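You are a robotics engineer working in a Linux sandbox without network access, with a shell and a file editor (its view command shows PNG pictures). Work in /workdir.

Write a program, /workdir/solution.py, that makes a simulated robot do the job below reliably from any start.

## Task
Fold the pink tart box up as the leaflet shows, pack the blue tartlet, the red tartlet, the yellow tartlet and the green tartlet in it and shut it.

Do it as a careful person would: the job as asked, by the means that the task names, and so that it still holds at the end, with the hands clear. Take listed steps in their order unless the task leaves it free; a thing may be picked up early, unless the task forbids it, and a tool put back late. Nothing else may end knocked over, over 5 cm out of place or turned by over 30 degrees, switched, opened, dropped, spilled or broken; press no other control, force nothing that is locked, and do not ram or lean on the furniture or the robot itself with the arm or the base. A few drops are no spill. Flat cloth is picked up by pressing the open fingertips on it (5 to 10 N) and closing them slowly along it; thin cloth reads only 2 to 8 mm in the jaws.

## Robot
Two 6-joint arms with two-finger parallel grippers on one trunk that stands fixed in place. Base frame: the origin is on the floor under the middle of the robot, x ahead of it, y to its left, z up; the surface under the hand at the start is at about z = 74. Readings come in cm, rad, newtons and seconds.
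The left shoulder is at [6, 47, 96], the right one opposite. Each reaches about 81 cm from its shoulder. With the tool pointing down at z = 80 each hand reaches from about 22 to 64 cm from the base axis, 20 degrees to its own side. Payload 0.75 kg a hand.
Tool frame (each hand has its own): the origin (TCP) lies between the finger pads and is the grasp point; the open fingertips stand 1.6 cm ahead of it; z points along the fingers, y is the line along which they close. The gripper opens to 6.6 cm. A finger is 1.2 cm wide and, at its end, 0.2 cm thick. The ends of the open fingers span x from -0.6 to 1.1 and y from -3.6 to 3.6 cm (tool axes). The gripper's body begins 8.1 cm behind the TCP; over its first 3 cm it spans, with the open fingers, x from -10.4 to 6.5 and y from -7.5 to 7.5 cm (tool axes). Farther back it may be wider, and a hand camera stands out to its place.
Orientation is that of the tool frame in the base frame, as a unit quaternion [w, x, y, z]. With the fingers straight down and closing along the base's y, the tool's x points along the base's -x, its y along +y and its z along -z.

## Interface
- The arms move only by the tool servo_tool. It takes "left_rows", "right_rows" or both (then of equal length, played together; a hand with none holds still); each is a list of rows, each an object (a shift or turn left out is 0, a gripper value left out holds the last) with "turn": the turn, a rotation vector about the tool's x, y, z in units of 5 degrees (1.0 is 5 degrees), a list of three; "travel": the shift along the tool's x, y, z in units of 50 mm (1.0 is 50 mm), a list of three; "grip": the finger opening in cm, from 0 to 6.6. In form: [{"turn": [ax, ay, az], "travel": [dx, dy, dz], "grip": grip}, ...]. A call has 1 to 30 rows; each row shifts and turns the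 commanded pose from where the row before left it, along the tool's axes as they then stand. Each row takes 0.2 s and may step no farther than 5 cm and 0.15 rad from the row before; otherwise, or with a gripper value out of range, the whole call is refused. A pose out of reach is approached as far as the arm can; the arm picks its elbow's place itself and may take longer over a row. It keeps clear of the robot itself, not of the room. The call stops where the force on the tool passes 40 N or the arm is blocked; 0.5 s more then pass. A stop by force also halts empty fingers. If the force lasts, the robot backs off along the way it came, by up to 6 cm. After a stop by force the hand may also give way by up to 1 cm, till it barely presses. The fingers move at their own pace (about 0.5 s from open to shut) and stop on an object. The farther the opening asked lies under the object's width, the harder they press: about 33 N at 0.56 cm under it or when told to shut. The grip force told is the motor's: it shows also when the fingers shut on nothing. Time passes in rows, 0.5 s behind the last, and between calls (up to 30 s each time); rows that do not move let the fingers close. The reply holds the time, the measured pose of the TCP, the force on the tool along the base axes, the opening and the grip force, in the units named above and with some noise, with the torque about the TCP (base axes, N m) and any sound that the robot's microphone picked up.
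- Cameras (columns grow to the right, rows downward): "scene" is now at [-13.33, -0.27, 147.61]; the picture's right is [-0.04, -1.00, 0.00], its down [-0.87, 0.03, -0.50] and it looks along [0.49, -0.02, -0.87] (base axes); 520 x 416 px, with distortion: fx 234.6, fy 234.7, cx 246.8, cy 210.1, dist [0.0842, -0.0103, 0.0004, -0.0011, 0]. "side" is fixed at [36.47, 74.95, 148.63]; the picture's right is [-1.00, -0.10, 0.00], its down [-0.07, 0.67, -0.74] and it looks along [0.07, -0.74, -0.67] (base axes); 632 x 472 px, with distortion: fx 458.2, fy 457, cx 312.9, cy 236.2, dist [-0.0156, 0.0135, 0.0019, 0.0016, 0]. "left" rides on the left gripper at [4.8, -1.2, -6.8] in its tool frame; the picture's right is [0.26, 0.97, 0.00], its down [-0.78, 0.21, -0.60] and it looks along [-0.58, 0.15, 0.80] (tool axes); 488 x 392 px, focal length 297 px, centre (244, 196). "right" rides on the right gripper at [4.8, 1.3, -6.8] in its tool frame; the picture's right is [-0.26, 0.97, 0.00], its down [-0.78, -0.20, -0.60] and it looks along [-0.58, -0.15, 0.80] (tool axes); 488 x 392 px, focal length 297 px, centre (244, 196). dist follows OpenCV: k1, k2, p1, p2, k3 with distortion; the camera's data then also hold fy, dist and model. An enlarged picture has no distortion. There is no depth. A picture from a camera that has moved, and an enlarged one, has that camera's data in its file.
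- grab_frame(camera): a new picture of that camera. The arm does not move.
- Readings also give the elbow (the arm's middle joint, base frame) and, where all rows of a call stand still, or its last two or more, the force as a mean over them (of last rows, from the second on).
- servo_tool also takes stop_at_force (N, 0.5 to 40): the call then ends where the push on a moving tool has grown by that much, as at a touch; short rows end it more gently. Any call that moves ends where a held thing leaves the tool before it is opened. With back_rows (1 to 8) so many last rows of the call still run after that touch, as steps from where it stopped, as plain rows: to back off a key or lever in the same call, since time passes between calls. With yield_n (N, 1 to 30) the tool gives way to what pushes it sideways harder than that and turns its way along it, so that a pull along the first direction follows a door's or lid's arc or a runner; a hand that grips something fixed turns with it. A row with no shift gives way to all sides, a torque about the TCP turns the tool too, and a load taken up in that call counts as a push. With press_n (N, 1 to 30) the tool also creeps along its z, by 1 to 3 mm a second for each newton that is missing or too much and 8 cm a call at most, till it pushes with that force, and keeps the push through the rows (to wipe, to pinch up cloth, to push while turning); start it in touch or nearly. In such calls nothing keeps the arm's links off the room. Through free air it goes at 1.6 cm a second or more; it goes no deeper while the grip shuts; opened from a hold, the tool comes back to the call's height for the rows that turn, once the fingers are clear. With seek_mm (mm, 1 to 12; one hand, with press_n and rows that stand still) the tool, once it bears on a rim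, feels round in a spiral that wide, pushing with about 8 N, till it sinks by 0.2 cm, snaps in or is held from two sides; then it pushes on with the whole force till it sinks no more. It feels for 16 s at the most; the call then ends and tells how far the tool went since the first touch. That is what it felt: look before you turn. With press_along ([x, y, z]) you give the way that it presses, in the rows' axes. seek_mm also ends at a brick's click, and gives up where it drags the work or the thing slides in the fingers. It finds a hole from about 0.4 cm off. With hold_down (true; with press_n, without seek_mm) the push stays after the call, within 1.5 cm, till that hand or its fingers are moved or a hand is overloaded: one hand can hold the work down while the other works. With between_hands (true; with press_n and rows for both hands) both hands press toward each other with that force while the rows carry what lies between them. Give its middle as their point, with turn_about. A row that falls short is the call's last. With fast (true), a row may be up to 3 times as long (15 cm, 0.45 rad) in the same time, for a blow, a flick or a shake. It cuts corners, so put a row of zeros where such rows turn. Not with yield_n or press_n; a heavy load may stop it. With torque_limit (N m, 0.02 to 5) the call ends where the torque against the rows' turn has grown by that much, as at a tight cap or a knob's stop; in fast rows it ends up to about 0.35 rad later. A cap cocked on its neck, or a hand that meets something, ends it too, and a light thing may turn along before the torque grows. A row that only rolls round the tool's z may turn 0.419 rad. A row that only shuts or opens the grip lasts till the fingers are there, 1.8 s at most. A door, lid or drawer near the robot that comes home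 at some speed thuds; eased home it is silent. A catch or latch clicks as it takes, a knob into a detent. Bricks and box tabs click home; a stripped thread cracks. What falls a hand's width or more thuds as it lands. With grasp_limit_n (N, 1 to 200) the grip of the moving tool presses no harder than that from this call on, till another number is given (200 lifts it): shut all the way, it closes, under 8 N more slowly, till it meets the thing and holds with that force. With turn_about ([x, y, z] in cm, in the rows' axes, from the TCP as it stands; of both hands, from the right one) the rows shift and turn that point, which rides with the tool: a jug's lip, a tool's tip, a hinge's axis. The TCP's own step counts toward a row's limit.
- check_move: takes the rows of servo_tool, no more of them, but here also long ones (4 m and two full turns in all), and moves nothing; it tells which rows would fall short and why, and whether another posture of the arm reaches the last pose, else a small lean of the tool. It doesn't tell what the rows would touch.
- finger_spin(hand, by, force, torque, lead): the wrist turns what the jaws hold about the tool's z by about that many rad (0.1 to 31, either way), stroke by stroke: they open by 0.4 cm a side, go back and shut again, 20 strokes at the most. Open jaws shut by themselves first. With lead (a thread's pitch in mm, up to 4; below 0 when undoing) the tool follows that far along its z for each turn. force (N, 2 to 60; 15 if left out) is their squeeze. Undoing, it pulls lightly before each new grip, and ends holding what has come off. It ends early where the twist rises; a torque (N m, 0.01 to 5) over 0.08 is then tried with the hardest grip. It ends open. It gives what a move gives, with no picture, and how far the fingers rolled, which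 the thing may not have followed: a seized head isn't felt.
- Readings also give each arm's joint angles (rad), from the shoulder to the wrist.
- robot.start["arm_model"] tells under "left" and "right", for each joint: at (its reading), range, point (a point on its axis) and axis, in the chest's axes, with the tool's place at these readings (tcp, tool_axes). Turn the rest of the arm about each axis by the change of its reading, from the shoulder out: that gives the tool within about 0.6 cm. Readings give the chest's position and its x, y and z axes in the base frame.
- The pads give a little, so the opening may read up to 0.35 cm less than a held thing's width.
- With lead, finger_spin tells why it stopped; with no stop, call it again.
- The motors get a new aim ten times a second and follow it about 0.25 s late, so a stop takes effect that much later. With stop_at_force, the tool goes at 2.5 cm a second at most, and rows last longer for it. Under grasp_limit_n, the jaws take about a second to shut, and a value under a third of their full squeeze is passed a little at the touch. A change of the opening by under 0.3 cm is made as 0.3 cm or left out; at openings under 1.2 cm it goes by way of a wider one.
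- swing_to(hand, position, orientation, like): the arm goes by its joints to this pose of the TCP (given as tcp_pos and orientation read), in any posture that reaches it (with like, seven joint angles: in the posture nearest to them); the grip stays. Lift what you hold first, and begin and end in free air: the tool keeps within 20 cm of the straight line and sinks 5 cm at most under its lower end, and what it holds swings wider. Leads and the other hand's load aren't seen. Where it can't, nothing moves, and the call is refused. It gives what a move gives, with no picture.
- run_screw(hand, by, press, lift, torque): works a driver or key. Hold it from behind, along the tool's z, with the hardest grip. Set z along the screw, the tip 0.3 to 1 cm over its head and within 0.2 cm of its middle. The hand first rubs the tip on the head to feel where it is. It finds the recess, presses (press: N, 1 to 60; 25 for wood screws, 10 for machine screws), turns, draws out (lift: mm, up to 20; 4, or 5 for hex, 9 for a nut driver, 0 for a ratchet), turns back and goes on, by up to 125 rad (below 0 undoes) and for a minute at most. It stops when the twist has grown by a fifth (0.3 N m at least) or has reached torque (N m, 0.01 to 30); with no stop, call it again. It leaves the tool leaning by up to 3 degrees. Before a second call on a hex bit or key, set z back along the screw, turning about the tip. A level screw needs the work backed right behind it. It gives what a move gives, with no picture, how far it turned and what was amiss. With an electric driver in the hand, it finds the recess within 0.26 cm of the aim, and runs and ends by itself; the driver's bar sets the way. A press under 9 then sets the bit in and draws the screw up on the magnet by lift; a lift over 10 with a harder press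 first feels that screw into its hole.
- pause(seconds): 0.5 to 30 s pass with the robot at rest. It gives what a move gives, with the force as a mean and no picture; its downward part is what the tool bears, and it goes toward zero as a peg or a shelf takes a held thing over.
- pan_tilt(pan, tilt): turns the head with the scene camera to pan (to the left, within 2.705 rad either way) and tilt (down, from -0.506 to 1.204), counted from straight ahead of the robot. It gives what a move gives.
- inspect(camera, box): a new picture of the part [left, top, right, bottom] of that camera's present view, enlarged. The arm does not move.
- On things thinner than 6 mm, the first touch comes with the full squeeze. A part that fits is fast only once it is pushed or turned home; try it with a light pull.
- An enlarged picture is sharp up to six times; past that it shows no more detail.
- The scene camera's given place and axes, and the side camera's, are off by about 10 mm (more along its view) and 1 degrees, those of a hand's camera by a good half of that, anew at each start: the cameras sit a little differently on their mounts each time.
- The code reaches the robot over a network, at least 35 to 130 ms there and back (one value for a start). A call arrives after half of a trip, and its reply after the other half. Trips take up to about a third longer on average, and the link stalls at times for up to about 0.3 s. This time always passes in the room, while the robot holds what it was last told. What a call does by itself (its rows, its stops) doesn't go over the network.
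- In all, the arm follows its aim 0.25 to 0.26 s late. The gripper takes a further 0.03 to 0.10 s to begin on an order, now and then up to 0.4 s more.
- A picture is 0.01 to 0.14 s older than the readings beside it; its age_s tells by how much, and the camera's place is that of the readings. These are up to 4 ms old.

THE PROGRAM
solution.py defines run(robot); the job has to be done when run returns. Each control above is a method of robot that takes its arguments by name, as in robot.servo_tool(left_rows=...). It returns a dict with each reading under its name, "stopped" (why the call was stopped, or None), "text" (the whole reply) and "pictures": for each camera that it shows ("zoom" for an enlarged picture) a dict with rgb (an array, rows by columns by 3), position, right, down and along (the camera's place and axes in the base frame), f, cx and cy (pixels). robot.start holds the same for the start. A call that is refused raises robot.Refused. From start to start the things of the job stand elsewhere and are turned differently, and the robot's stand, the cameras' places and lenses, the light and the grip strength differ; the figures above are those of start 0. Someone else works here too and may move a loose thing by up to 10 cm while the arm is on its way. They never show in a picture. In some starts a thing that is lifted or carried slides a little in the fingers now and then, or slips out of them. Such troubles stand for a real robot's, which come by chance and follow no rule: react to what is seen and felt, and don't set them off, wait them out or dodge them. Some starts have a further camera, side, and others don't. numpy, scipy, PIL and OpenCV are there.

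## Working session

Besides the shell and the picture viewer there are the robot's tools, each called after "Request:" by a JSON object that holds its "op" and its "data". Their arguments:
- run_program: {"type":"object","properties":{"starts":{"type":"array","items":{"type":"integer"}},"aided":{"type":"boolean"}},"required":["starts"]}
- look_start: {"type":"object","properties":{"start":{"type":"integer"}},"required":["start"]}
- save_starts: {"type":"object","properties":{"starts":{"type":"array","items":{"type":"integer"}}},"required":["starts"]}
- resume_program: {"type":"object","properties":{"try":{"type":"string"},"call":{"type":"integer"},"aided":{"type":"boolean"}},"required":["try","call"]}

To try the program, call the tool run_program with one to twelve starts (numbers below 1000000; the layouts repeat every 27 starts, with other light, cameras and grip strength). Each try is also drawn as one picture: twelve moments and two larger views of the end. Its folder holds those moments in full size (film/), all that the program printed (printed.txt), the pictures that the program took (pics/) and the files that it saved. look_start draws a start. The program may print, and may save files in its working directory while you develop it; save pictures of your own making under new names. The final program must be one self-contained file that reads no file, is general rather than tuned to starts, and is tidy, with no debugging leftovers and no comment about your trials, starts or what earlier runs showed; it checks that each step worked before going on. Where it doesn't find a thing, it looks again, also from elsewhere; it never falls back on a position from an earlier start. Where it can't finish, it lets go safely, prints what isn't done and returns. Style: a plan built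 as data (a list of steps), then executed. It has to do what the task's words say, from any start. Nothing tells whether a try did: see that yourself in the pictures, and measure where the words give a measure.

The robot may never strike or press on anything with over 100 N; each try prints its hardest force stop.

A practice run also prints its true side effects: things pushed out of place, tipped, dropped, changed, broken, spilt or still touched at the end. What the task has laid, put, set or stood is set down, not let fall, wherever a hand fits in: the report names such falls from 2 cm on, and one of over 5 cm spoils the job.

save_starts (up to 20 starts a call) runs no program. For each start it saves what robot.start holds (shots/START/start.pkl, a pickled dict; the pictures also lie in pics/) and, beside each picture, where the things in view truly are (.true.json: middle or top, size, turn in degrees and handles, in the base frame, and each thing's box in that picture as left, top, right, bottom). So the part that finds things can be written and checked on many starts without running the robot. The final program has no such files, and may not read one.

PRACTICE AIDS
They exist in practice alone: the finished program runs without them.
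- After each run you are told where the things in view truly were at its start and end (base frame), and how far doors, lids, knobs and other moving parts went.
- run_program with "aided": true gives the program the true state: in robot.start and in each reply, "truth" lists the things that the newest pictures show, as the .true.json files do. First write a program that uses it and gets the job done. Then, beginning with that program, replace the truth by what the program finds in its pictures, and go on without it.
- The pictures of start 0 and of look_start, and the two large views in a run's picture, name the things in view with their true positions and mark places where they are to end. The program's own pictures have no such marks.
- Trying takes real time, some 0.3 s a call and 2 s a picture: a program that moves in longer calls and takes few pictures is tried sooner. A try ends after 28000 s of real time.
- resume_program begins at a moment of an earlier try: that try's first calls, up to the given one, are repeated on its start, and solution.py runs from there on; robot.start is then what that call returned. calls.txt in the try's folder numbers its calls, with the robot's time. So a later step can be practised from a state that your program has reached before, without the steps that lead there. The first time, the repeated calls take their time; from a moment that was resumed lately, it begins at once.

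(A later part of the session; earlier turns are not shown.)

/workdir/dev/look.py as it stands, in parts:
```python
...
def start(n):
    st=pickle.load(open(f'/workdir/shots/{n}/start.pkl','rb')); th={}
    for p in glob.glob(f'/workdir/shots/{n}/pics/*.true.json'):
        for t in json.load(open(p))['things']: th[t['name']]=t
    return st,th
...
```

```bash
cd /workdir; sed -n 270,501p dev/moves.py; cat dev/e9.py
```

```text
        self.rig.heard = ""

        def at(wall, bend, lean, slack):
            point = self.chain(wall, bend, 3.7) - arc(-Y, wall + bend + 90) * (MID + 0.2 * (wall + bend < 150)) + X * x
            grip = min(OPEN, max(point[1] + 8.16 + MID, 0.95) / np.cos(np.radians(lean)) + slack)
            return self.goal(stance(0, -lean, 0), point, grip, Y, arc(-Y, wall + bend + 90) * min(bend, 100, 200 - bend) / 40)
        keys = [(28, 10, 35, 4), (51, 12, 35, 4), (72, 28, 35, 4), (86, 48, 35, 3), (90, 85, 32, 0.8), (90, 125, 24, 0.6)]
        self.choose(hand, lambda _: [at(*key) for key in keys], [0])
        first = at(*keys[0])
        self.run(hand, [Goal(shifted(first.at, UP * 6 - self.B[:3, 1] * 1), first.grip), first])
        note(self, "behind", hand, first, shot=1, az=180, el=10)
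        self.run(hand, self.through(at, *keys[:4]), 0.8)
        note(self, "wall", hand, at(*keys[3]), shot=1, az=180, el=10)
        self.run(hand, self.through(at, *keys[3:], n=6), 0.8)
        note(self, "over", hand, at(*keys[5]), shot=2, az=180, el=10)
        self.rise(holder)
        self.park(holder)
        self.run(hand, self.through(at, keys[5], (90, 150, 8, 0.6), (90, 165, 0, 0.3)), rows=2)
        note(self, "down", hand, at(90, 165, 0, 0.3))
        nip = self.goal(stance(), [x, -7.82, 2.3], 0, push=-UP * 5)
        self.run(hand, [nip], rows=10)
        note(self, "nip", hand, nip, shot=2, az=180, el=10)

    def latch(self, hand, pincher, stances):
        """Presses the rolled wall's top down while the pinch is eased, till the tabs click into their slots."""
        self.locate()
        y = apply(inv(self.B) @ self.rig.arm[pincher].pose(), [0, 0, TIP])[1] + 0.45

        def at(how, up=0.0):
            return self.goal(stance(*how), [-5.5, y, 6.1 + up])

        def away(how):
            return Goal(shifted(at(how, 5).at, self.B[:3, :3] @ [-3, 3, 0]), 0)
        how = self.choose(hand, lambda how: [at(how), at(how, 1.5), away(how)], stances)
        self.rig.move(3.5, True, **{hand: away(how)})
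        self.run(hand, [at(how, 1.0)])
        self.rig.settle(hand)
        note(self, "hover", hand, at(how, 1.0), shot=1, az=200, el=15)
        self.plant(hand, at(how), 8)
        note(self, "planted", hand, at(how))
        self.run(pincher, [Goal(grip=0)], rows=3, grasp_limit_n=6)
        for reading, grip in ((20, 0), (25, 0), (30, 0), (33, 0), (33, 0.95), (35, 0.95), (35, 1.25), (35, 0)):
            if "click" not in self.rig.heard:
                self.bear(hand, reading)
                self.run(pincher, [Goal(grip=grip)])
                self.wait(4)
                note(self, "eased %d %.1f %.2f" % (reading, grip, self.rig.arm[pincher].width), hand, at(how))
        note(self, "latched", hand, at(how), shot=2, az=200, el=15)
        self.run(pincher, [Goal(grip=2.6 if "click" in self.rig.heard else OPEN)] * 3)
        self.run(hand, [at(how), at(how, 1.5)], rows=3)
        self.run(hand, [away(how)], 3.0)
        self.run(pincher, [Goal(shifted(self.rig.arm[pincher].pose(), UP * 7))], grasp_limit_n=200)
        self.park(hand)
        if "click" not in self.rig.heard:
            raise Failed("the tabs did not click home")

    @staticmethod
    def cover(wall, lid, along=15.3, flap=0.0, reach=0.0):
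        """A point of the lid or its flap, with the back wall, the lid and the flap each raised by their angle."""
        return np.array([0, 8.16, MID]) + arc(Y, wall) * 5.7 + arc(Y, wall + lid) * along + arc(Y, wall + lid + flap) * reach

    def behind_lid(self, wall, lid, along, lean, force=0.0, roll=-90):
        """The shut fingers against the outer face of the lid."""
        normal = arc(Y, wall + lid + 90)
        return self.goal(stance(0, lean, roll), self.cover(wall, lid, along) - normal * MID, push=normal * force, corner=normal)

    def astride(self, lid, force, back=0.0, gap=0.0):
        """One fingertip on the lid and the other behind the back wall's top."""
        normal = arc(Y, 180 + lid)
        upper = self.cover(90, lid, 5.3) - normal * MID
        way = np.array([0, 8.16 + MID + gap, 4.8]) - upper
        return self.goal(stance(0, np.degrees(np.arctan2(-way[2], way[1])), 0), upper, np.linalg.norm(way), -Y, normal * force - Y * back, np.zeros(3))

    def steady(self, hand):
        """Lays the open fingers across the front wall's top and bears down on it."""
        self.locate()
        R = stance(0, -56, 90)
        goal = self.goal(R, np.array([0, -7.45, 6.0]) + unit(R @ [-0.324, 0, 1]) * 1.0, 5.0)
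        self.hover(hand, goal)
        self.plant(hand, goal, 13)
        note(self, "steady", hand, goal)

    def lift_lid(self, hand):
        """Lifts the lid by a wing till the creases have set enough for a finger to get under it."""
        self.locate()

        def at(how, wall, lid, grip=0.0, height=3.0):
            point = self.cover(wall, lid, 8.5) + arc(Y, wall + lid + 90) * height + X * 7.5 * how[0]
            return self.goal(stance(0, 10 - (wall + lid) * 0.6, how[1]), point, grip, corner=np.zeros(3))
        how = self.choose(hand, lambda how: [at(how, 0, 0, 3), at(how, 46, 28)], [(s, roll) for s in (-1, 1) for roll in (90, -90)])
        at = partial(at, how)
        self.hover(hand, at(0, 0, 3), 0.0)
        self.run(hand, [at(0, 0)], rows=7, grasp_limit_n=8)
        note(self, "taken", hand, at(0, 0), shot=2, az=180, el=10, at=(0, 12, 8), half=24)
        self.run(hand, self.through(at, (0, 0), (46, 28), n=24))
        self.wait(8)
        note(self, "lifted", hand, at(46, 28), shot=2, az=180, el=10, at=(0, 12, 8), half=24)
        self.run(hand, self.through(at, (46, 28), (17, 7), n=12) + [at(17, 7, 3)] * 3)
        self.run(hand, [at(17, 7, 3, 9)], grasp_limit_n=200)
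        note(self, "left", hand, at(17, 7), shot=1, az=180, el=10, at=(0, 12, 8), half=24)

    def stand_lid(self, hand):
        """Gets a finger under the lid, stands the back wall up, and lays the lid over till the wings are in."""
        at = self.behind_lid
        keys = [(7, 3, 12.6, 56, 0, -90), (25, 12, 12.6, 56, 0.3, -90), (84, 26, 12.6, 50, 0.8, -90), (90, 27, 9, 48, 1.0, -45), (91, 28, 6, 46, 1.5, 0)]
        away = Goal(shifted(at(*keys[0]).at, self.B[:3, 1] * 8), 0)
        self.choose(hand, lambda _: [away] + [at(*key) for key in keys] + [self.astride(54, 2)], [0])
        self.rise(hand, 21)
        self.hover(hand, away, 0.0, 21, settle=False)
        self.run(hand, [at(*keys[0])])
        self.run(hand, self.through(at, *keys[:3], n=16), 1.0)
        self.wait(6)
        note(self, "stood", hand, at(*keys[2]), shot=2, az=180, el=10, at=(0, 12, 8), half=24)
        self.run(hand, self.through(at, *keys[2:], n=14), 1.0)
        note(self, "over", hand, at(*keys[4]), shot=1, az=180, el=10, at=(0, 5, 8), half=20)
        self.run(hand, [self.astride(28, 1.8, 0, 1.8)], rows=6)
        self.run(hand, self.through(self.astride, (28, 1.8, 0, 1.8), (54, 2.2, 0, 0.1), n=12))
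        self.wait(4)
        note(self, "astride", hand, self.astride(54, 2), shot=2, az=180, el=10, at=(0, 5, 8), half=20)

    def shut(self, hand, guide, FL=58):
        """Bends the flap in with one hand while the other backs the box and lays the lid down."""
        def flap(lid, angle, gap=0.0, force=0.0):
            normal = arc(Y, 90 + lid + angle + 90)
            return self.goal(stance(0, -56, 90), self.cover(90, lid, 15.3, angle, 3.2) - normal * (MID + gap), 5.0, corner=Y, push=normal * force)

        def both(lid, angle, force):
            return {hand: self.astride(lid - 2, 2 + max(lid - 60, 0) / 8, force), guide: flap(lid, angle, 0, force)}
        T = self.rig.arm[guide].goal()
        self.run(guide, [Goal(), Goal(shifted(T, UP * 1.5)), Goal(shifted(T, UP * 2.5 - self.B[:3, 1] * 6)), flap(57, FL - 25, 3.0), flap(57, FL, 1.2)], 1.5, 2)
        note(self, "before", guide, flap(57, FL, 1.2), shot=2, az=180, el=10)
        self.rig.run(self.through(both, (57, FL, 0), (60, 108, 2.5), n=14), 1.0)
        note(self, "bent", guide, flap(60, 108), shot=2, az=180, el=10)
        note(self, "bent", hand, self.astride(58, 0))
        self.rig.run(self.through(both, (60, 108, 2.5), (75, 108, 2.5), n=12), 1.0)
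        note(self, "entered", guide, flap(75, 108), shot=2, az=180, el=10)
        self.rig.run([{hand: self.astride(79, 5), guide: flap(75, 100, 0.3), "rows": 4}, {guide: Goal(shifted(flap(75, 100).at, UP * 1.5 - self.B[:3, 1] * 5))}], 1.0)
        note(self, "alone", hand, self.astride(79, 0), shot=1, az=180, el=10)
        self.run(hand, self.through(self.astride, (79, 5, 0, 0), (91, 9, 0, 0.3), n=10))
        self.wait(10)
        note(self, "pressed", hand, self.astride(91, 0), shot=2, az=180, el=10)
        self.run(hand, [self.astride(90, 0, 0, 0.7)], rows=4)
        self.rise(hand, 20)
        note(self, "released", shot=2, az=180, el=10)
        self.wait(8)
        self.park(guide)
        self.park(hand)

    def finger_room(self, goal, tartlets):
        """How far the fingers keep off the open box's walls and off some tartlets."""
        points = apply(goal.at, FINGERS + np.sign(FINGERS * Y) * goal.grip / 2)
        local = apply(inv(self.B), points)
        body = np.interp(points[:, 2] - TABLE, [2.0, 3.2, 3.3], [2.7, 1.0, -9])
        return min([WALLS.query(local[local[:, 2] < 6.1, :2])[0].min() + 0.2]
                   + [(np.linalg.norm(points[:, :2] - p[:2], axis=1) - body).min() for p in tartlets])

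    def grasp(self, hand, foot, turn, lean, grip):
        """The fingertips on either side of a tartlet's wall; turn counts from the way that the arm reaches out."""
        way = foot - self.rig.arm[hand].kin.shoulder
        R = rz(np.arctan2(way[1], way[0]) + np.radians(turn)) @ ry(np.pi - np.radians(lean))
        goal = Goal(frame(R, foot + UP * (0.6 + abs(lean) / 120) - R[:, 2] * (TIP - 0.15)), grip)
        goal.tip = np.array([0, 0, TIP])
        return goal

    def best_grasp(self, hand, foot, lean, grip, others):
        """The score and turn of the grasp that has the most room."""
        options = []
        for turn in range(-160, 161, 10):
            goal = self.grasp(hand, foot, turn, lean, grip)
            room = self.leeway(hand, [goal, Goal(shifted(goal.at, UP * 8), grip)])
            options.append((min(room, 1.0, self.finger_room(goal, others) / 0.7) - abs(turn) / 1500, turn))
        return max(options)

    def plan_carry(self, foot, others):
        """The hand, lean, turns and slot with which a tartlet is best packed."""
        slots = [apply(self.B, [x, y, CARD]) for x, y in SLOTS]
        options = []
        for hand, own in ((self.back, slots[:2]), (self.front, slots[2:])):
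            for lean in (0, 10, -10, 20, -20, 30, -30, 40):
                a, pick = self.best_grasp(hand, foot, lean, OPEN, others)
                for i, slot in enumerate(slots if a > 0 else []):
                    if all(np.linalg.norm(slot[:2] - p[:2]) > 4.5 for p in others):
                        b, place = self.best_grasp(hand, slot, lean, 5.8, others)
                        options.append((min(a, b) + 0.25 * any(slot is s for s in own) - abs(lean) / 500, hand, lean, pick, place, i))
        note(self, "plan %s" % (max(options, default=None),))
        if not options:
            raise Failed("a tartlet is out of reach")
        _, hand, lean, pick, place, i = max(options)
        return hand, lean, pick, place, slots[i]

    def pack(self, colour):
        self.locate()
        others = self.find_tartlets()
        foot = others.pop(colour)
        hand, lean, pick, place, slot = self.plan_carry(foot, list(others.values()))
        arm = self.rig.arm[hand]
        take = self.grasp(hand, foot, pick, lean, OPEN)
        look = shifted(take.at, -(take.at @ arm.camera)[:3, 2] * 6)
        self.hover(hand, Goal(shifted(look, UP * max(take.at[2, 3] + 4.5 - look[2, 3], 0)), OPEN), 0.0, 11, settle=False)
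        picture = hand_picture(self.rig, hand)
        score, rough = spot(picture, colour)
        foot, share = fit_tartlet(picture, colour, rough)
        note(self, "seen %s %.2f %.2f" % (foot, score, share))
        take = self.grasp(hand, foot, pick, lean, OPEN)
        self.run(hand, [Goal(shifted(take.at, UP * 3))])
        self.rig.settle(hand)
        self.run(hand, [take], 0.8)
        self.rig.settle(hand)
        self.run(hand, [Goal(grip=0.0)], rows=8, grasp_limit_n=5)
        note(self, "taken", hand, take, shot=2, at=apply(inv(self.B), foot), half=6)
        self.run(hand, [Goal(shifted(take.at, UP * 7))], 1.0)
        picture = hand_picture(self.rig, hand)
        expected = apply(arm.pose() @ inv(take.at), foot)
        held, share = fit_tartlet(picture, colour, expected, 1.0)
        note(self, "held %s %.2f" % (held - expected, share))
        way = [self.grasp(hand, foot + (slot - foot) * t + UP * 7, pick + (place - pick) * t, lean, 0.0) for t in np.linspace(0, 1, 6)[1:]]
        self.run(hand, way, 2.0, joints=True)
        self.rig.settle(hand)
        hand_picture(self.rig, hand)
        put = self.grasp(hand, slot + UP * 0.2, place, lean, 0.0)
        self.run(hand, [Goal(shifted(put.at, UP * 3.0))], 1.2)
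        self.rig.settle(hand)
        self.run(hand, [put], 0.5)
        note(self, "put", hand, put, shot=2)
        self.run(hand, [Goal(grip=5.85)] * 3)
        self.run(hand, [Goal(shifted(put.at, UP * 8))], 1.5)
        self.park(hand)

    def slide(self, hand, way):
        """Drags the box by the hand that holds it down."""
        arm, way = self.rig.arm[hand], np.array(way, float)
        self.run(hand, [Goal(push=-UP * 7), Goal(shifted(arm.goal(), way), push=unit(way) * 3 - UP * 7), Goal(push=-UP * 7), Goal(push=arm.push)], 0.5, 3)
def centre(b,hand):
    b.locate(); d=39.8-b.B[0,3]
    if abs(d)>.7: b.slide(hand,[d,0,0])
lean=lambda e,ys:[(0,e*y,e*90) for y in ys]
def held(b): b.park(b.front); b.park(b.back); b.locate(); b.hold(b.back,stance(0,36,-90),0,5.5,14); centre(b,b.back)
def sides(b):
    for s in(1,-1): centre(b,b.back); b.crease(b.front,lean(-1,(12,20,5,25,0)),(s*8.16,-3.5),s*X,5.71,155,4.0)
def fears(b):
    for s in(1,-1): centre(b,b.back); b.tuck(b.front,lean(-1,(24,20)),s,-1,153)
def bears(b):
    b.park(b.front); b.park(b.back); b.locate(); b.hold(b.front,stance(0,-20,-90),0,-1.5)
    for s in(1,-1): centre(b,b.front); b.tuck(b.back,lean(1,(24,20)),s,1,152)
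def hold2(b): b.locate(); b.park(b.back); b.park(b.front); b.hold(b.back,stance(0,22,90),0,2)
def front(b): b.raise_front(b.front,[(x,0,0) for x in(0,-10,10)])
def roll(b): b.roll(b.front,b.back)
def latch(b): b.latch(b.back,b.front,[(-30,15,-90),(-30,20,-90),(-35,20,-90)])
def shift(b):
    b.park(b.front); b.locate(); b.hold(b.front,stance(0,-22,90),0,3.5); b.slide(b.front,[39.8-b.B[0,3],-1.6-b.B[1,3],0])
def hold3(b):
    b.rise(b.front); b.locate(); how=b.choose(b.front,lambda h:[b.goal(stance(*h),[-2.5,15.5,CARD])],[(-30,-20,45),(-30,-25,45),(-35,-20,45)]); b.hold(b.front,stance(*how),-2.5,15.5)
def wings(b):
    for s in(1,-1): b.crease(b.back,lean(1,(12,20,5,25,0))+[(0,y,-90) for y in(12,20,25)],(s*7.7,23.5),s*X,4.85,163,3.0)
def flap(b): b.crease(b.back,[(x,0,r) for r in(0,180) for x in(0,10,20)],(3.0,29.16),Y,4.79,102,2.0)
def reflap(b): b.park(b.back); hold3(b); b.crease(b.back,[(x,0,r) for r in(0,180) for x in(0,10,20)],(3.0,29.16),Y,4.79,172,3.0,now=60 if LOCAL else 88)
def pack(b):
    b.park(b.back); b.park(b.front)
    for c in('blue','red','yellow','green'): b.pack(c)
    log({k:apply(inv(b.B),v)[:2] for k,v in b.find_tartlets().items()})
def lift(b): b.park(b.back); b.park(b.front); b.steady(b.front); b.lift_lid(b.back); b.stand_lid(b.back)
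def shut(b): b.shut(b.back,b.front)
PLAN=[(f.__name__,f) for f in(held,sides,fears,bears,hold2,front,roll,latch,shift,hold3,wings,flap,pack,lift,shut) if not(LOCAL and f is pack)]
def run(robot): stages(robot,PLAN,'042_start25/state_304.pkl','flap','shut')
```

```bash
cd /workdir; cat dev/dbg.py dev/look.py dev/mk.sh dev/last.sh /tmp/t1.py; cat dev/sim.py
```

```text
import pickle,os,sys
np.set_printoptions(precision=2,suppress=True,linewidth=200)
def truth_of(r): return {t['name'].replace('pink tart box ','').replace('pink tart ',''):t for t in r.get('truth',[])}
def true_box(r):
    th=truth_of(r); b=th['box']; return (b['centre'][0],b['centre'][1],np.radians(b['yaw']))
def short(n): return ''.join(w[0] for w in n.split()) if n not in('lid','box') else n
def state(r):
    th=truth_of(r); b=th.get('box',{})
    return '%s %s t%s | '%(b.get('centre'),b.get('yaw'),b.get('tilt'))+' '.join('%s=%.0f'%(short(k),t['now']) for k,t in sorted(th.items()) if 'now' in t and abs(t['now'])>.5)
def zoom(robot,P,half,cam='scene',p=None):
    p=p or robot.start['pictures'].get(cam) or CAMS[cam]
    u,v=project(p,inv(camera_frame(p)),np.array(P,float))[0]; half=half*p['f']/np.linalg.norm(np.array(P)-p['position'])
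    H,W=p['rgb'].shape[:2] if 'rgb' in p else p['shape']
    return robot.inspect(camera=cam,box=[int(max(0,u-half*1.25)),int(max(0,v-half)),int(min(W,u+half*1.25)),int(min(H,v+half))])
def sound(r): return ' '.join(l for l in r['text'].split('\n') if any(w in l.lower() for w in('click','thud','sound','heard','crack')))
KNOWN=('stops so far','time_s','left_','right_','chest','head pan','left joints allow','right joints allow')
def log(*a):
    with open('log.txt','a') as f: print(*a,file=f)
class Spy:
    def __init__(s,robot,n=0): s._r=robot; s.start=robot.start; s.Refused=robot.Refused; s.log=[]; s.n=n; s.last=robot.start
    def __getattr__(s,name):
        def f(**kw):
            r=getattr(s._r,name)(**kw); s.n+=1
            odd=[l for l in r.get('text','').split('\n') if l and not l.startswith(KNOWN)]
            if odd and name not in('inspect','grab_frame'): log('   #%d'%s.n,name,str(odd)[:230])
            s.log.append((name,kw,{k:v for k,v in r.items() if k!='pictures'})); s.last=r
            return r
        return f
    def save(s): pickle.dump(s.log,open('spy.pkl','wb'))
import io
class Pk(pickle.Pickler):
    def persistent_id(s,o):
        if isinstance(o,Spy): return 'robot'
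        if isinstance(o,type) and globals().get(o.__name__) is o and o.__module__==__name__: return o.__name__
def snapshot(rig,**more):
    robot=rig.robot; Pk(open('state_%d.pkl'%robot.n,'wb')).dump((robot.n,robot.start,rig,more)); log('snapshot',robot.n)
def restore(robot,path):
    spy=Spy(robot); u=type('U',(pickle.Unpickler,),dict(persistent_load=lambda s,i:spy if i=='robot' else globals()[i]))(open('/workdir/runs/'+path,'rb'))
    spy.n,spy.start,rig,more=u.load(); return rig,more
LOCAL='LOCAL' in os.environ; MUTE=os.environ.get('MUTE','').split(',')
def note(b,tag,hand=None,goal=None,shot=0,**view):
    rig=b.rig; robot=rig.robot; s=''
    if LOCAL and shot: robot._r.shot(tag,**view)
    if not LOCAL and shot>1: zoom(robot,apply(b.B,view.get('at',[0,0,3])),view.get('half',15),view.get('cam','side'))
    if tag.split()[0] in MUTE: return
    if goal is not None:
        p=b.where(hand,goal); e=p-apply(inv(b.B)@goal.at,goal.tip)
        s='at %.1f,%.1f,%.2f e %.1f,%.1f,%.1f g%.2f/%.0f'%(*p,*e,rig.arm[hand].width,rig.reply[hand+'_gripper_force'])+' P%.0f F%.0f,%.0f,%.0f'%(np.linalg.norm(rig.arm[hand].push),*rig.arm[hand].force)
    th=truth_of(rig.reply); x=th.get('box'); pose='' if not x else '%.1f,%.1f,%.0f'%(*x['centre'][:2],x['yaw'])+(' t%d'%x['tilt'] if x['tilt'] else '')
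    ang={short(k):round(t['now']) for k,t in sorted(th.items()) if 'now' in t}; ang['box']=pose; old=getattr(b,'_ang',{}); b._ang=dict(old,**ang)
    log('#%d'%robot.n,tag,s,'|',' '.join('%s=%s'%kv for kv in ang.items() if kv[1]!=old.get(kv[0],0)),'| '+robot._r.contacts() if LOCAL else '')
def true_frame(rig): return flat_frame(*true_box(rig.reply))
def stages(robot,plan,real,first,last):
    """runs plan [(name,fn(b))] from stage first to stage last, from a snapshot"""
    names=[n for n,_ in plan]
    if LOCAL:
        first,last=os.environ.get('FROM',names[0]),os.environ.get('TO',names[-1]); i=names.index(first)
        if i: rig,m=restore(robot,'../snap/%s.pkl'%names[i-1]); robot.load(m['sim'])
        else: rig=Rig(Spy(robot)); m=dict(B=true_frame(rig))
    else: rig,m=restore(robot,real)
    B=m['B'].copy(); B[:3,0]=np.cross(B[:3,1],B[:3,2]); b=Bench(rig,B); b.__dict__.update(m.get('mem',{}))
    for name,fn in plan[names.index(first):names.index(last)+1]:
        try: fn(b)
        except Failed as e: log('FAILED',name,e); note(b,name,shot=2); return
        note(b,'== '+name,shot=2); mem={k:v for k,v in b.__dict__.items() if k not in('rig','B','mirror','front','back')}
        if LOCAL: os.makedirs('/workdir/snap',exist_ok=True); Pk(open('/workdir/snap/%s.pkl'%name,'wb')).dump((rig.robot.n,rig.robot.start,rig,dict(B=b.B,sim=robot.dump(),mem=mem)))
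        else: snapshot(rig,B=b.B,mem=mem)
def locate(b):
    if not LOCAL: zoom(b.rig.robot,apply(b.B,[0,7,3]),24,'scene')
    if not LOCAL: b.rig.reply=dict(b.rig.reply,truth=zoom(b.rig.robot,apply(b.B,[0,5,3]),24,'side')['truth'])
    th=truth_of(b.rig.reply); x,y,a=true_box(b.rig.reply)
    if 'pivot' in th.get('lid flap',{}) and th['lid flap']['pivot'][2]<74.5: p=th['lid flap']['pivot']; a=np.arctan2(p[1]-y,p[0]-x)-np.pi/2
    b.B=flat_frame(x+(0 if LOCAL else .86),y,a)@np.diag([b.mirror[1,1],1,1,1])
Bench.locate=locate
def find_tartlets(b):
    th=truth_of(b.rig.reply)
    if not LOCAL:
        th={}
        for y in(-35,0,35): th.update(truth_of(zoom(b.rig.robot,[45,y,75],22,'side')))
        th.update(truth_of(b.rig.robot.grab_frame(camera='scene')))
    out=b.__dict__.setdefault('tarts',{}); out.update({k.split()[0]:np.array([t['centre'][0]+(0 if LOCAL else .86),t['centre'][1],TABLE]) for k,t in th.items() if k.endswith('tartlet') and 'goal' not in k}); return dict(out)
Bench.find_tartlets=find_tartlets
"""helpers for offline picture work"""
import json,glob,pickle,sys,os,numpy as np,cv2
np.set_printoptions(precision=2,suppress=True,linewidth=200)
def load(*names):
    g={}
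    for n in names: exec(open(f'/workdir/dev/{n}.py').read(),g)
    return g
def pic(path):
    p=json.load(open(path.replace('.png','.json'))); p['rgb']=cv2.imread(path)[...,::-1].copy(); return p
def start(n):
    st=pickle.load(open(f'/workdir/shots/{n}/start.pkl','rb')); th={}
    for p in glob.glob(f'/workdir/shots/{n}/pics/*.true.json'):
        for t in json.load(open(p))['things']: th[t['name']]=t
    return st,th
STARTS=sorted(int(s.split('/')[-1]) for s in glob.glob('/workdir/shots/*'))
def sheet(ims,cols,out='/workdir/pics/t.png'):
    ims=list(ims); ims+=[ims[0]*0]*(-len(ims)%cols); cv2.imwrite(out,np.vstack([np.hstack(ims[i:i+cols]) for i in range(0,len(ims),cols)])[...,::-1])
def fin(*names):
    g={}
    for n in names: exec(compile(open(f'/workdir/fin/{n}.py').read(),n,'exec'),g)
    return g
def overlay(g,p,box,k=1.5):
    m=g['match_edges'](p,box,3); e=g['edge_errors'](p,box,m); im=cv2.resize(p['rgb'],None,fx=k,fy=k,interpolation=cv2.INTER_CUBIC)
    for uv,n,f,x in zip(m[2],m[3],m[4],e): cv2.circle(im,tuple(np.round((uv+n*x+.5)*k*8-4).astype(int).tolist()),9,(0,255,0) if f and abs(x)<1.2 else (0,80,255),-1,cv2.LINE_AA,3)
    return im
#!/bin/bash
cd /workdir; for f in "$@"; do if [ $f = dbg ]; then cat dev/ids.py; fi; cat dev/$f.py; echo; echo; done > solution.py
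python3 -m py_compile solution.py
#!/bin/bash
cd /workdir; d=$(ls -dt runs/* | head -1); echo $d; cat $d/log.txt
import sys,time; sys.path.insert(0,'/workdir/dev')
from look import *
g=fin('kin','box','see','track'); globals().update(g)
ims=[]
A={h:(90. if any(w in h for w in('side','ear','front wall','top','inner','wing')) else 0.) for h in HINGES}
for f,flap in(('048_start25/pics/359',0),('048_start25/pics/389',57),('048_start25/pics/457',57),('048_start25/pics/543',57)):
    p=pic(f'/workdir/runs/{f}_zoom.png'); p['frame']=camera_frame(p); t=time.time()
    b=search_box(p,Box(42,0,0,dict(A,flap=flap)),np.radians(np.arange(-20,21,4))); t1=time.time()
    print(b.place)
    b,v=fit_box(p,b,{h:5 for h in HINGES if h not in('lid','back wall')})
    print(b.place*[1,1,57.3],{k:round(a) for k,a in b.angle.items()},'\n',v,round(t1-t,2),round(time.time()-t1,2)); ims.append(overlay(g,p,b))
sheet(ims,2)
"""my own MuJoCo stand-in for robot and box, built from measurements: for checking choreography offline"""
import sys,os,pickle,json,runpy,glob,numpy as np,cv2,mujoco
sys.path.insert(0,'/workdir/dev')
from kin import *
exec(open('/workdir/dev/blank.py').read())
ENV=lambda k,d:float(os.environ.get(k,d))
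def rect(x0,x1,y0,y1): return [(x0,y0),(x1,y0),(x1,y1),(x0,y1)]
PAN=[('box',None,(0,0),None,rect(-8.16,8.16,-8.16,8.16),0)]
for s,n in((-1,'left'),(1,'right')):
    PAN.append((n+' side','box',(s*8.16,0),(0,-s,0),rect(s*8.16,s*13.87,-7.82,7.82),15.6))
    for e,m in((-1,'front'),(1,'back')):
        PAN.append((f'{n} {m} ear',n+' side',(s*11,e*7.82),(e,0,0),[(s*x,e*y) for x,y in((8.35,7.82),(13.7,7.82),(13.7,11.7),(12.7,13.7),(8.35,13.7))],5.4))
PAN+=[('front wall','box',(0,-8.16),(-1,0,0),rect(-8.16,8.16,-13.86,-8.16),16.3),('wall top','front wall',(0,-13.86),(-1,0,0),rect(-7.7,7.7,-14.53,-13.86),66),
      ('inner wall','wall top',(0,-14.53),(-1,0,0),rect(-7.7,7.7,-19.87,-14.53),15.4),('back wall','box',(0,8.16),(1,0,0),rect(-8.16,8.16,8.16,13.86),16.3),
      ('lid','back wall',(0,13.86),(1,0,0),rect(-7.7,7.7,13.86,29.16),15.4),('lid flap','lid',(0,29.16),(1,0,0),[(-7.2,29.16),(7.2,29.16),(6.1,33.95),(-6.1,33.95)],14.4)]
for s,n in((-1,'left'),(1,'right')): PAN.append((n+' lid wing','lid',(s*7.7,21),(0,-s,0),[(s*x,y) for x,y in WING],14))
STIFF=np.array([43.0,200,210,78,37,10]); SLACK=np.array([.003,.017,.009,.004,.005,.003]); SAG=np.array([0,-.007,.001,0,-.003,0])
COL={'blue':(.15,.25,.6),'red':(.7,.1,.1),'yellow':(.9,.7,.15),'green':(.4,.55,.15)}
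f=lambda v,k=.01:' '.join('%.6g'%(x*k) for x in np.ravel(v))
def bx(n,lo,hi,x=''): lo,hi=np.array(lo,float),np.array(hi,float); return f'<geom name="{n}" type="box" pos="{f((lo+hi)/2)}" size="{f(abs(hi-lo)/2)}" {x}/>'
def build(box,tarts):
    asset=body=act=eq=''; K=ENV('K',.011)
    for h in SIDE:
        s=-SIDE[h]; c='contype="%d" conaffinity="%d"'%((2,5) if s<0 else (4,3)); g=c+' rgba="%s 1" mass="0"'%('.17 .17 .17' if ENV('SYN',0) else '.3 .3 .42' if s<0 else '.3 .4 .3')
        J=lambda i,ax:f'<joint name="{h}{i}" axis="{ax}" damping="{STIFF[i]*.13}" armature="{STIFF[i]*.001}" frictionloss="{STIFF[i]*SLACK[i]}" solimpfriction=".9999 .9999 .001" solreffriction=".004 1"/><inertial pos="0 0 .05" mass=".3" diaginertia=".002 .002 .002"/>'
        el=ry(Kinematics.BEND)@[0,0,Kinematics.UPPER]; fing=''
        for k,n in((1,'p'),(-1,'m')):
            v=[(a*x,k*y,z) for x,y0,y1,z in((.55,0,.2,1.6),(2.3,.52,2.7,-3.8),(2.7,.63,2.7,-5),(2.7,.85,2.7,-7.3)) for y in(y0,y1) for a in(-1,1)]
            asset+=f'<mesh name="{h}{n}" vertex="{f(v)}"/>'
            fing+=f'<body name="{h}{n}" gravcomp="1"><joint name="{h}{n}" type="slide" axis="0 {k} 0" damping="120" armature=".3" frictionloss="1"/><inertial pos="0 0 0" mass=".08" diaginertia="1e-4 1e-4 1e-4"/><geom name="{h[0].upper()}f{n}" type="mesh" mesh="{h}{n}" {g} priority="1" friction="{ENV("MUF",.9)}"/></body>'
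        H=h[0].upper()
        body+=f'''<body pos="{f([6,-47*s,96])}" gravcomp="1">{J(0,f"0 0 {s}")}<body gravcomp="1">{J(1,"0 1 0")}<geom name="{H}upper" type="capsule" size=".035" fromto="0 0 0 {f(el)}" {g}/>
        <body pos="{f(el)}" gravcomp="1">{J(2,"0 1 0")}<geom name="{H}fore" type="capsule" size=".033" fromto="0 0 0 0 0 .3" {g}/><body pos="0 0 .3" gravcomp="1">{J(3,f"0 0 {s}")}<body gravcomp="1">{J(4,"0 1 0")}
        <geom name="{H}wrist" type="capsule" size=".035" fromto="0 0 0 0 0 .04" {g}/><body name="{h}" pos="0 0 {Kinematics.HAND/100}" gravcomp="1">{J(5,f"0 0 {s}")}
        {bx(H+"rail",(-2.4,-7.6,-9.5),(2.4,7.6,-7.3),g)}{bx(H+"body",(-3.5,-3.5,-15),(3,3.5,-9.5),g)}{bx(H+"mount",(-13,-2.5,-15),(0,2.5,-10.3),g)}{bx(H+"cam",(3.5,s*1.2-1.4,-9.3),(6.5,s*1.2+1.4,-6.8),g+' group="4"')}
        {fing}</body></body></body></body></body></body>'''
        for i in range(6): act+=f'<position joint="{h}{i}" kp="{STIFF[i]}"/>'
        for n in'pm': act+=f'<position joint="{h}{n}" kp="9000" forcerange="-33 33"/>'
        eq+=f'<joint joint1="{h}p" joint2="{h}m" solref=".003 1" solimp=".999 .999 .001"/>'
    def panel(p,at):
        nonlocal asset
        n,_,o,ax,poly,L=p; P=np.array(poly)-o; x=f'rgba=".82 .52 .5 1" density="160" friction="{ENV("MUC",.45)}"'
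        if len(P)==4 and n!='lid flap': geom=bx(n,[*P.min(0),-CARD/2],[*P.max(0),CARD/2],x)
        else: asset+=f'<mesh name="{n}" vertex="{f([(a,b,z) for a,b in P for z in(-CARD/2,CARD/2)])}"/>'; geom=f'<geom name="{n}" type="mesh" mesh="{n}" {x}/>'
        kids=''.join(panel(q,o) for q in PAN if q[1]==n)
        if ax is None: return f'<body name="box" pos="{f([box[0],box[1],74+CARD/2])}" euler="0 0 {box[2]}"><freejoint name="box"/><inertial pos="0 0 .01" mass="{ENV("LOAD",.012)}" diaginertia="1e-4 1e-4 2e-4"/>{geom}{kids}</body>'
        return f'<body name="{n}" pos="{f([o[0]-at[0],o[1]-at[1],0])}"><joint name="{n}" axis="{f(ax,1)}" stiffness="{K*L*(ENV("KLID",1.6) if n=="lid" else 1)}" damping="{K*L*.04}" armature="2e-5"/>{geom}{kids}</body>'
    body+=panel(PAN[0],(0,0))
    for n,p in tarts.items(): body+=f'<body name="{n}" pos="{f([p[0],p[1],75.45])}"><freejoint name="{n}"/><geom name="{n}" type="cylinder" size=".027 .0145" mass=".025" condim="4" priority="2" friction=".8 .005" rgba="{f(COL[n.split()[0]],1)} 1"/></body>'
    ex=''.join(f'<exclude body1="{a} {e} ear" body2="{b}"/>' for a in('left','right') for e in('front','back') for b in ['box']+([e+' wall'] if ENV('NOEW',0) else []))
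    return f'''<mujoco><compiler angle="radian"/><option timestep=".001" integrator="implicitfast" cone="elliptic" impratio="10"><flag multiccd="enable"/></option>
    <default><geom solref=".003 1" solimp=".99 .999 .0005" friction=".45"/></default><asset>{asset}</asset><worldbody><geom name="table" type="plane" pos="0 0 .74" size="2 2 .1" rgba=".56 .5 .43 1" friction="{ENV("MUT",.45)}"/>
    {bx("platform",(0,-60,60),(19.3,60,82),'contype="0" conaffinity="0" group="5"')}{body}</worldbody><actuator>{act}</actuator><equality>{eq}</equality><contact>{ex}</contact></mujoco>'''
class Refused(Exception): pass
class Sim:
    Refused=Refused; local=True
    def __init__(s,n,seed=0):
        s.rng=np.random.default_rng(seed+n*1000); st=pickle.load(open(f'/workdir/shots/{n}/start.pkl','rb')); th={}
        for p in glob.glob(f'/workdir/shots/{n}/pics/*.true.json'):
            for t in json.load(open(p))['things']: th[t['name']]=t
        b=th['pink tart box']; box=[*b['centre'][:2],np.radians(b['yaw'])]
        if 'BOX' in os.environ: box=eval(os.environ['BOX'])
        s.tarts={k:t['centre'] for k,t in th.items() if k.endswith('tartlet') and 'centre' in t and 'goal' not in k}
        s.m=m=mujoco.MjModel.from_xml_string(build(box,s.tarts)); s.d=d=mujoco.MjData(m); s.K={h:Kinematics(h) for h in SIDE}
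        s.ix={h:np.array([m.joint(f'{h}{i}').qposadr[0] for i in(0,1,2,3,4,5,'p','m')]) for h in SIDE}; s.u={'left':slice(0,8),'right':slice(8,16)}
        s.hinge=np.array([m.joint(p[0]).qposadr[0] for p in PAN[1:]]); s.names=[p[0] for p in PAN[1:]]
        s.off={h:s.rng.normal(size=6)*ENV('ERR',0)*np.array([.002,.0015,.0015,.004,.004,.008]) for h in SIDE}
        s.cmd={h:read_pose(st,h) for h in SIDE}; s.aim={h:s.K[h].ik(s.cmd[h],read_joints(st,h)) for h in SIDE}; s.g={h:6.6 for h in SIDE}
        for h in SIDE: d.qpos[s.ix[h]]=np.r_[s.aim[h]+s.off[h],.033,.033]
        s.cam={h:inv(s.cmd[h])@frame(np.c_[tuple(st['pictures'][h][k] for k in('right','down','along'))],st['pictures'][h]['position']) for h in SIDE}
        s.st=st; s.n=s.pics=0; s.locked=False; s.seen={}; s.near={}; s.heard=''; s.frames=[]; s.limit={h:33 for h in SIDE}
        s.gn=[m.geom(i).name for i in range(m.ngeom)]; s.hg={h:[i for i,x in enumerate(s.gn) if x[0]==h[0].upper()] for h in SIDE}
        s.go(.1); s.start=dict(st,**s.reply()); s.start['pictures']=st['pictures']
        if ENV('SYN',0): s.start['pictures']={c:s.grab_frame(c)['pictures'][c] for c in('scene','left','right')}
    def go(s,t,to=None,grip=None):
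        m,d=s.m,s.d; n=max(1,round(t/.02)); a0,g0=dict(s.aim),dict(s.g); F=np.zeros(6)
        for i in range(1,n+1):
            for h in SIDE:
                if to and h in to: s.aim[h]=a0[h]+(to[h]-a0[h])*i/n; s.g[h]=g0[h]+(grip[h]-g0[h])*i/n
                d.ctrl[s.u[h]]=np.r_[s.aim[h]+s.off[h]-SAG,s.g[h]/200,s.g[h]/200]; m.actuator_forcerange[s.u[h]][6:]=(-s.limit[h],33)
            mujoco.mj_step(m,d,20)
            a=d.qpos[s.hinge]; r=m.qpos_spring[s.hinge]
            if not s.locked: pass
            m.qpos_spring[s.hinge]=r+np.maximum(.66*(a-.21)-r,0)*.02/3
            A=dict(zip(s.names,np.degrees(a)))
            if not s.locked and A['front wall']>80 and A['front wall']+A['wall top']+A['inner wall']>264:
                s.locked=True; s.heard='a click'
                for k in('front wall','wall top','inner wall'): j=m.joint(k); j.stiffness[0]=8; m.dof_damping[j.dofadr[0]]=.05; m.qpos_spring[j.qposadr[0]]=np.pi/2
            if i%5==0:
                now={}; tot={h:np.zeros(3) for h in SIDE}
                for k in range(d.ncon):
                    c=d.contact[k]; a,b=sorted((s.gn[c.geom1],s.gn[c.geom2]))
                    if a[0] in'LR' or 'table' not in(a,b):
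                        mujoco.mj_contactForce(m,d,k,F); now[a,b]=now.get((a,b),0)+F[0]
                        for h in SIDE: tot[h]+=c.frame.reshape(3,3).T@F[:3]*((c.geom2 in s.hg[h])-(c.geom1 in s.hg[h]))
                for k,v in now.items(): s.seen[k]=max(s.seen.get(k,0),v)
                s.force=tot
                if max(np.linalg.norm(v) for v in tot.values())>35: return True
        for a in s.hg['left']+s.hg['right']:
            for b in (s.hg['right'] if a in s.hg['left'] else [])+([1,0] if s.gn[a][1:] not in('upper','fore') else []):
                if b==0 and s.gn[a][1]=='f': continue
                x=mujoco.mj_geomDistance(m,d,a,b,.02,None)*100
                if x<(1.5 if b>1 else .5): k=s.gn[a],s.gn[b]; s.near[k]=min(s.near.get(k,9),x)
    def contacts(s):
        ab=lambda n:''.join(w[0] for w in n.split()) if ' ' in n and 'tartlet' not in n else n.split()[0]
        t=' '.join('%s-%s:%.0f'%(ab(a),ab(b),v) for (a,b),v in s.seen.items() if v>.5)+''.join(' !%s~%s:%.1f'%(a,b,v) for (a,b),v in s.near.items()); s.seen={}; s.near={}; return t
    def truth(s):
        d=s.d; out=[]
        for n in['box']+list(s.tarts):
            b=d.body(n); R=b.xmat.reshape(3,3); out.append(dict(name='pink tart box' if n=='box' else n,centre=(b.xpos*100).round(1).tolist(),yaw=round(float(np.degrees(np.arctan2(R[1,0],R[0,0]))),1),tilt=round(float(np.degrees(np.arccos(min(1,R[2,2])))))))
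        return out+[dict(name='pink tart box '+n,now=float(np.degrees(a))) for n,a in zip(s.names,d.qpos[s.hinge])]
    def q(s,h): return s.d.qpos[s.ix[h][:6]]-s.off[h]
    def reply(s,stopped=None,text=''):
        r=dict(pictures={},time_s=s.d.time,text=text+('\nheard: '+s.heard if s.heard else ''),stopped=stopped,truth=s.truth()); s.heard=''
        for h in SIDE:
            T=s.K[h].fk(s.q(h)); x,y,z,w=Rotation.from_matrix(T[:3,:3]).as_quat()
            r.update({h+'_tcp_pos':T[:3,3].tolist(),h+'_orientation':[w,x,y,z],h+'_joint angles':np.insert(s.q(h),2,0).tolist(),h+'_gripper_width':round(s.d.qpos[s.ix[h][6:]].sum()*100,2),
                      h+'_gripper_force':round(max(0,-s.d.actuator_force[s.u[h]][6:].mean()),1),h+'_wrist_force':s.force[h].tolist()})
        return r
    def servo_tool(s,grasp_limit_n=None,**kw):
        s.n+=1; rows={h:kw[h+'_rows'] for h in SIDE if kw.get(h+'_rows')}; L={len(r) for r in rows.values()}; assert len(L)==1 and max(L)<=30
        if grasp_limit_n:
            for h in rows: s.limit[h]=min(33,grasp_limit_n)
        for i in range(max(L)):
            to,grip={},{}
            for h,r in rows.items():
                t=np.array(r[i].get('travel',[0,0,0]))*5; a=np.radians(np.array(r[i].get('turn',[0,0,0]))*5)
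                if np.linalg.norm(t)>5 or np.linalg.norm(a)>.15: raise Refused(f'row too long {t} {a}')
                s.cmd[h]=s.cmd[h]@frame(rot(a),t); to[h]=s.K[h].ik(s.cmd[h],s.aim[h]); grip[h]=r[i].get('grip',s.g[h])
            why='out of reach' if any(v is None for v in to.values()) else 'force' if s.go(.2,to,grip) else None
            if why:
                for h in SIDE: s.aim[h]=s.q(h); s.cmd[h]=s.K[h].fk(s.aim[h])
                s.go(.6); return s.reply(why,'STOP '+why)
        s.go(.6); return s.reply()
    def pause(s,seconds): s.n+=1; s.go(seconds); return s.reply()
    def render(s,C,fo,cx,cy,W,H):
        from scipy.spatial import ConvexHull
        m,d=s.m,s.d
        if not hasattr(s,'hull'):
            s.hull={}; c=np.array([[a,b,e] for a in(-1,1) for b in(-1,1) for e in(-1,1)]); t=np.arange(16)*np.pi/8
            for i in range(2,m.ngeom):
                z=m.geom_size[i]; k=m.geom_type[i]; j=m.geom_dataid[i]
                v=c*z if k==6 else m.mesh_vert[m.mesh_vertadr[j]:][:m.mesh_vertnum[j]] if k==7 else np.array([[z[0]*np.cos(a),z[0]*np.sin(a),e*z[1]] for a in t for e in(-1,1)])
                s.hull[i]=(v*100,np.unique(ConvexHull(v*100.).equations.round(4),axis=0))
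        v,u=np.mgrid[:H,:W]; D=np.stack([(u-cx)/fo,(v-cy)/fo,u*0+1.],-1).astype('f4'); dz=D@C[2,:3]
        dep=np.where(dz<0,(74-C[2,3])/np.minimum(dz,-1e-6),1e9); gid=np.where(dz<0,0,-1); sh=np.ones((H,W)); light=C[:3,:3].T@unit([.35,.25,.9])
        for i,(V,E) in s.hull.items():
            T=inv(C)@frame(d.geom_xmat[i].reshape(3,3),d.geom_xpos[i]*100); P=apply(T,V)
            if P[:,2].max()<.1 or (m.geom_group[i]==4 and P[:,2].min()<1): continue
            uv=P[:,:2]/np.maximum(P[:,2:],.1)*fo+[cx,cy]; a=np.clip(uv.min(0),0,[W,H]).astype(int); b=np.clip(uv.max(0)+2,0,[W,H]).astype(int); w=np.s_[a[1]:b[1],a[0]:b[0]]
            if (b<=a).any(): continue
            N=E[:,:3]@T[:3,:3].T; den=D[w]@N.T; t=(N@T[:3,3]-E[:,3])/np.where(abs(den)<1e-9,1e-9,den); tin=np.where(den<0,t,-1e9); t0=tin.max(-1)
            hit=(t0<np.where(den>=0,t,1e9).min(-1))&(t0>0)&(t0<dep[w]); dep[w][hit]=t0[hit]; gid[w][hit]=i; sh[w][hit]=(.55+.45*abs(N@light))[tin.argmax(-1)[hit]]
        img=m.geom_rgba[gid,:3]*sh[...,None]*255; img[gid<0]=150
        return img.astype('u1'),gid
    def shot(s,tag='',at=(0,0,3),az=200,el=30,half=17):
        b=s.d.body('box'); P=b.xpos*100+b.xmat.reshape(3,3)@at; az,el=np.radians([az,el]); z=-np.array([np.cos(az)*np.cos(el),np.sin(az)*np.cos(el),np.sin(el)]); x=unit(np.cross(z,UP))
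        img,g=s.render(frame(np.c_[x,np.cross(z,x),z],P-z*90),190*90/half,190,150,380,300); img[(g!=np.roll(g,1,0))|(g!=np.roll(g,1,1))]//=2
        s.frames.append(cv2.putText(img,tag,(4,14),0,.5,(255,255,0),1))
    def view(s,camera):
        p=dict(s.st['pictures'][camera]); p.pop('dist',None)
        if camera in SIDE:
            C=s.K[camera].fk(s.q(camera))@s.cam[camera]; p.update(position=C[:3,3],right=C[:3,0],down=C[:3,1],along=C[:3,2]); C=s.K[camera].fk(s.q(camera)+s.off[camera])@s.cam[camera]
        else: C=frame(np.c_[p['right'],p['down'],p['along']],p['position'])
        return p,C
    def grab_frame(s,camera):
        s.n+=1; s.pics+=1; p,C=s.view(camera); H,W=p['rgb'].shape[:2]; s.go(.1)
        if ENV('SYN',0): p['rgb']=s.render(C,p['f'],p['cx'],p['cy'],W,H)[0]
        return {'pictures':{camera:p},'truth':s.truth(),'text':''}
    def inspect(s,camera,box):
        s.n+=1; s.pics+=1; p,C=s.view(camera); H,W=p['rgb'].shape[:2]; k=min(W/(box[2]-box[0]),H/(box[3]-box[1])); s.go(.1)
        p.update(f=p['f']*k,cx=(p['cx']-box[0])*k,cy=(p['cy']-box[1])*k)
        if ENV('SYN',0): p['rgb']=s.render(C,p['f'],p['cx'],p['cy'],W,H)[0]
        return {'pictures':{'zoom':p},'truth':s.truth(),'text':''}
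    def dump(s): return [x.copy() for x in(s.d.qpos,s.d.qvel,s.m.qpos_spring,s.m.jnt_stiffness,s.m.dof_damping)],s.cmd,s.aim,s.g,s.locked,s.limit,s.d.time
    def load(s,x):
        (s.d.qpos[:],s.d.qvel[:],s.m.qpos_spring[:],k,c),s.cmd,s.aim,s.g,s.locked,s.limit,s.d.time=x
        for n in s.tarts:
            if ENV('NOTART',0): s.d.joint(n).qpos[0]=s.tarts[n][0]/100+.6
        if s.locked: s.m.jnt_stiffness[k>5]=k[k>5]; s.m.dof_damping[:]=np.maximum(c,s.m.dof_damping)
    def sheet(s,cols=4):
        if s.frames:
            F=s.frames[-12:]; cols=min(cols,len(F)); F+=[F[0]*0]*(-len(F)%cols); cv2.imwrite('/workdir/pics/t.png',np.vstack([np.hstack(F[i:i+cols]) for i in range(0,len(F),cols)])[...,::-1])
if __name__=='__main__':
    import time; n=int(sys.argv[1]); seed=int(sys.argv[2]) if sys.argv[2:] else 0
    w=f'/tmp/sim{n}_{seed}'; os.makedirs(w,exist_ok=True); os.chdir(w); open('log.txt','w'); t=time.time(); r=Sim(n,seed); os.environ['LOCAL']='1'
    try: runpy.run_path('/workdir/solution.py')['run'](r)
    finally: r.sheet(); print(open('log.txt').read(),end=''); print('== sim',n,'time',round(r.d.time),'calls',r.n,'pics',r.pics,'real',round(time.time()-t))
```

```bash
cd /workdir; for d in runs/0[01]*; do echo -n "$(basename $d):$(ls $d/pics 2>/dev/null | grep -c 'left.png') "; done; echo; python3 - <<'E'
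import sys; sys.path.insert(0,'dev')
from look import *
st,th=start(20); print(list(th)); print(th.get('leaflet')); print({k:v for k,v in th['pink tart box'].items()})
for n in range(27):
    st,th=start(n); b=th['pink tart box']; print(n,b['centre'][:2],b['yaw'],[tuple(round(v) for v in th[c+' tartlet']['centre'][:2]) if c+' tartlet' in th else None for c in('blue','red','yellow','green')])
E
grep -h -i click runs/042*/log.txt | head -3; ls runs/048_start25 runs/016_start25/pics
```

```text
003_start3:1 004_start3:2 005_start3:1 005_start9:1 006_start24:21 006_start25:21 006_start3:21 007_start24:1 008_start24:3 009_start24:5 010_start24:5 011_start24:5 012_start25:6 012_start3:6 012_start9:6 014_start106:6 014_start133:6 014_start25:6 014_start52:6 014_start79:6 015_start25:6 016_start25:6 017_start25:0 018_start25:0 019_start25:0 
['pink tart box', 'blue tartlet', 'pink tart box inside', 'red tartlet', 'yellow tartlet', 'green tartlet', 'pink tart box lid', 'pink tart box right lid wing', 'pink tart box right front ear', 'pink tart box lid flap', 'pink tart box right side', 'pink tart box back wall', 'pink tart box front wall', 'pink tart box right back ear', 'pink tart box left lid wing', 'pink tart box wall top']
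None
{'name': 'pink tart box', 'centre': [27.7, 0.2, 74.1], 'size': [16.3, 16.3, 0.3], 'yaw': -12.0, 'tilt': 0, 'foot_top_z': [74.0, 74.3], 'box': [20, 0, 92, 32]}
0 [41.4, -17.4] -6.0 [(42, 23), (44, 36), (29, -50), (59, -37)]
1 [40.1, -1.3] -14.0 [(34, 51), (50, 41), (58, -27), (36, -33)]
2 [45.0, 8.9] -35.0 [(38, 38), (56, 46), (32, -29), (47, -22)]
3 [45.4, -3.6] 6.0 [(52, 39), (63, 36), (67, -31), (36, -35)]
4 [39.1, -6.8] 12.0 [(36, 34), (64, 28), (32, -35), (60, -18)]
5 [46.9, 3.8] 170.0 [(36, 35), (44, 38), (41, -37), (69, -30)]
6 [41.7, 8.2] 31.0 [(44, 41), (47, 51), (50, -25), (57, -13)]
7 [32.3, -4.8] 168.0 [(28, 23), (57, 16), (53, -35), (29, -52)]
8 [36.1, 2.3] 4.0 [(65, 25), (43, 42), (35, -35), (59, -38)]
9 [44.7, -7.7] 4.0 [(34, 43), (48, 48), (51, -36), (32, -31)]
10 [39.4, 11.0] -11.0 [(32, 46), (53, 52), (27, -29), (39, -22)]
11 [47.2, 17.1] 161.0 [(29, 32), (45, 45), (58, -17), (51, -36)]
12 [38.2, -4.5] -29.0 [(52, 35), (39, 41), (48, -37), (38, -33)]
13 [46.7, 6.4] 16.0 [(60, 31), (58, 42), (46, -28), (60, -26)]
14 [45.1, -3.2] 16.0 [(65, 41), (42, 43), (70, -20), (55, -30)]
15 [40.9, 0.9] -10.0 [(70, 37), (36, 36), (41, -30), (65, -31)]
16 [35.0, -8.8] -34.0 [(32, 23), (48, 39), (34, -40), (45, -42)]
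17 [45.2, -18.6] 12.0 [(37, 25), (53, 34), (34, -40), (56, -49)]
18 [41.6, 5.6] 14.0 [(33, 49), (51, 48), (32, -24), (42, -30)]
19 [45.3, -9.1] 11.0 [(49, 30), (48, 39), (56, -43), (40, -42)]
20 [27.7, 0.2] -12.0 [(44, 37), (38, 45), (34, -32), (52, -23)]
21 [42.4, -15.0] 28.0 [(38, 26), (55, 24), (36, -38), (65, -40)]
22 [42.6, -5.4] 4.0 [(41, 35), (51, 34), (42, -34), (63, -25)]
23 [47.2, -3.0] 21.0 [(56, 22), (59, 40), (41, -24), (31, -19)]
24 [41.1, -7.4] -7.0 [(55, 38), (32, 30), (38, -37), (57, -28)]
25 [37.1, -6.0] 5.0 [(41, 36), (49, 31), (32, -40), (42, -41)]
26 [39.4, 11.4] 36.0 [(31, 47), (59, 40), (52, -22), (43, -24)]
   #214 servo_tool ['heard: click, click']
runs/016_start25/pics:
000_left.json
000_left.png
000_right.json
000_right.png
000_scene.json
000_scene.png
000_side.json
000_side.png
002_left.json
002_left.png
003_right.json
003_right.png
006_left.json
006_left.png
007_right.json
007_right.png
010_left.json
010_left.png
011_right.json
011_right.png
014_left.json
014_left.png
015_right.json
015_right.png
018_left.json
018_left.png
019_right.json
019_right.png
030_zoom.json
030_zoom.png
037_zoom.json
037_zoom.png

runs/048_start25:
calls.txt
film
film.png
log.txt
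pics
printed.txt
solution.py
state_329.pkl
state_473.pkl
state_513.pkl
state_532.pkl
```

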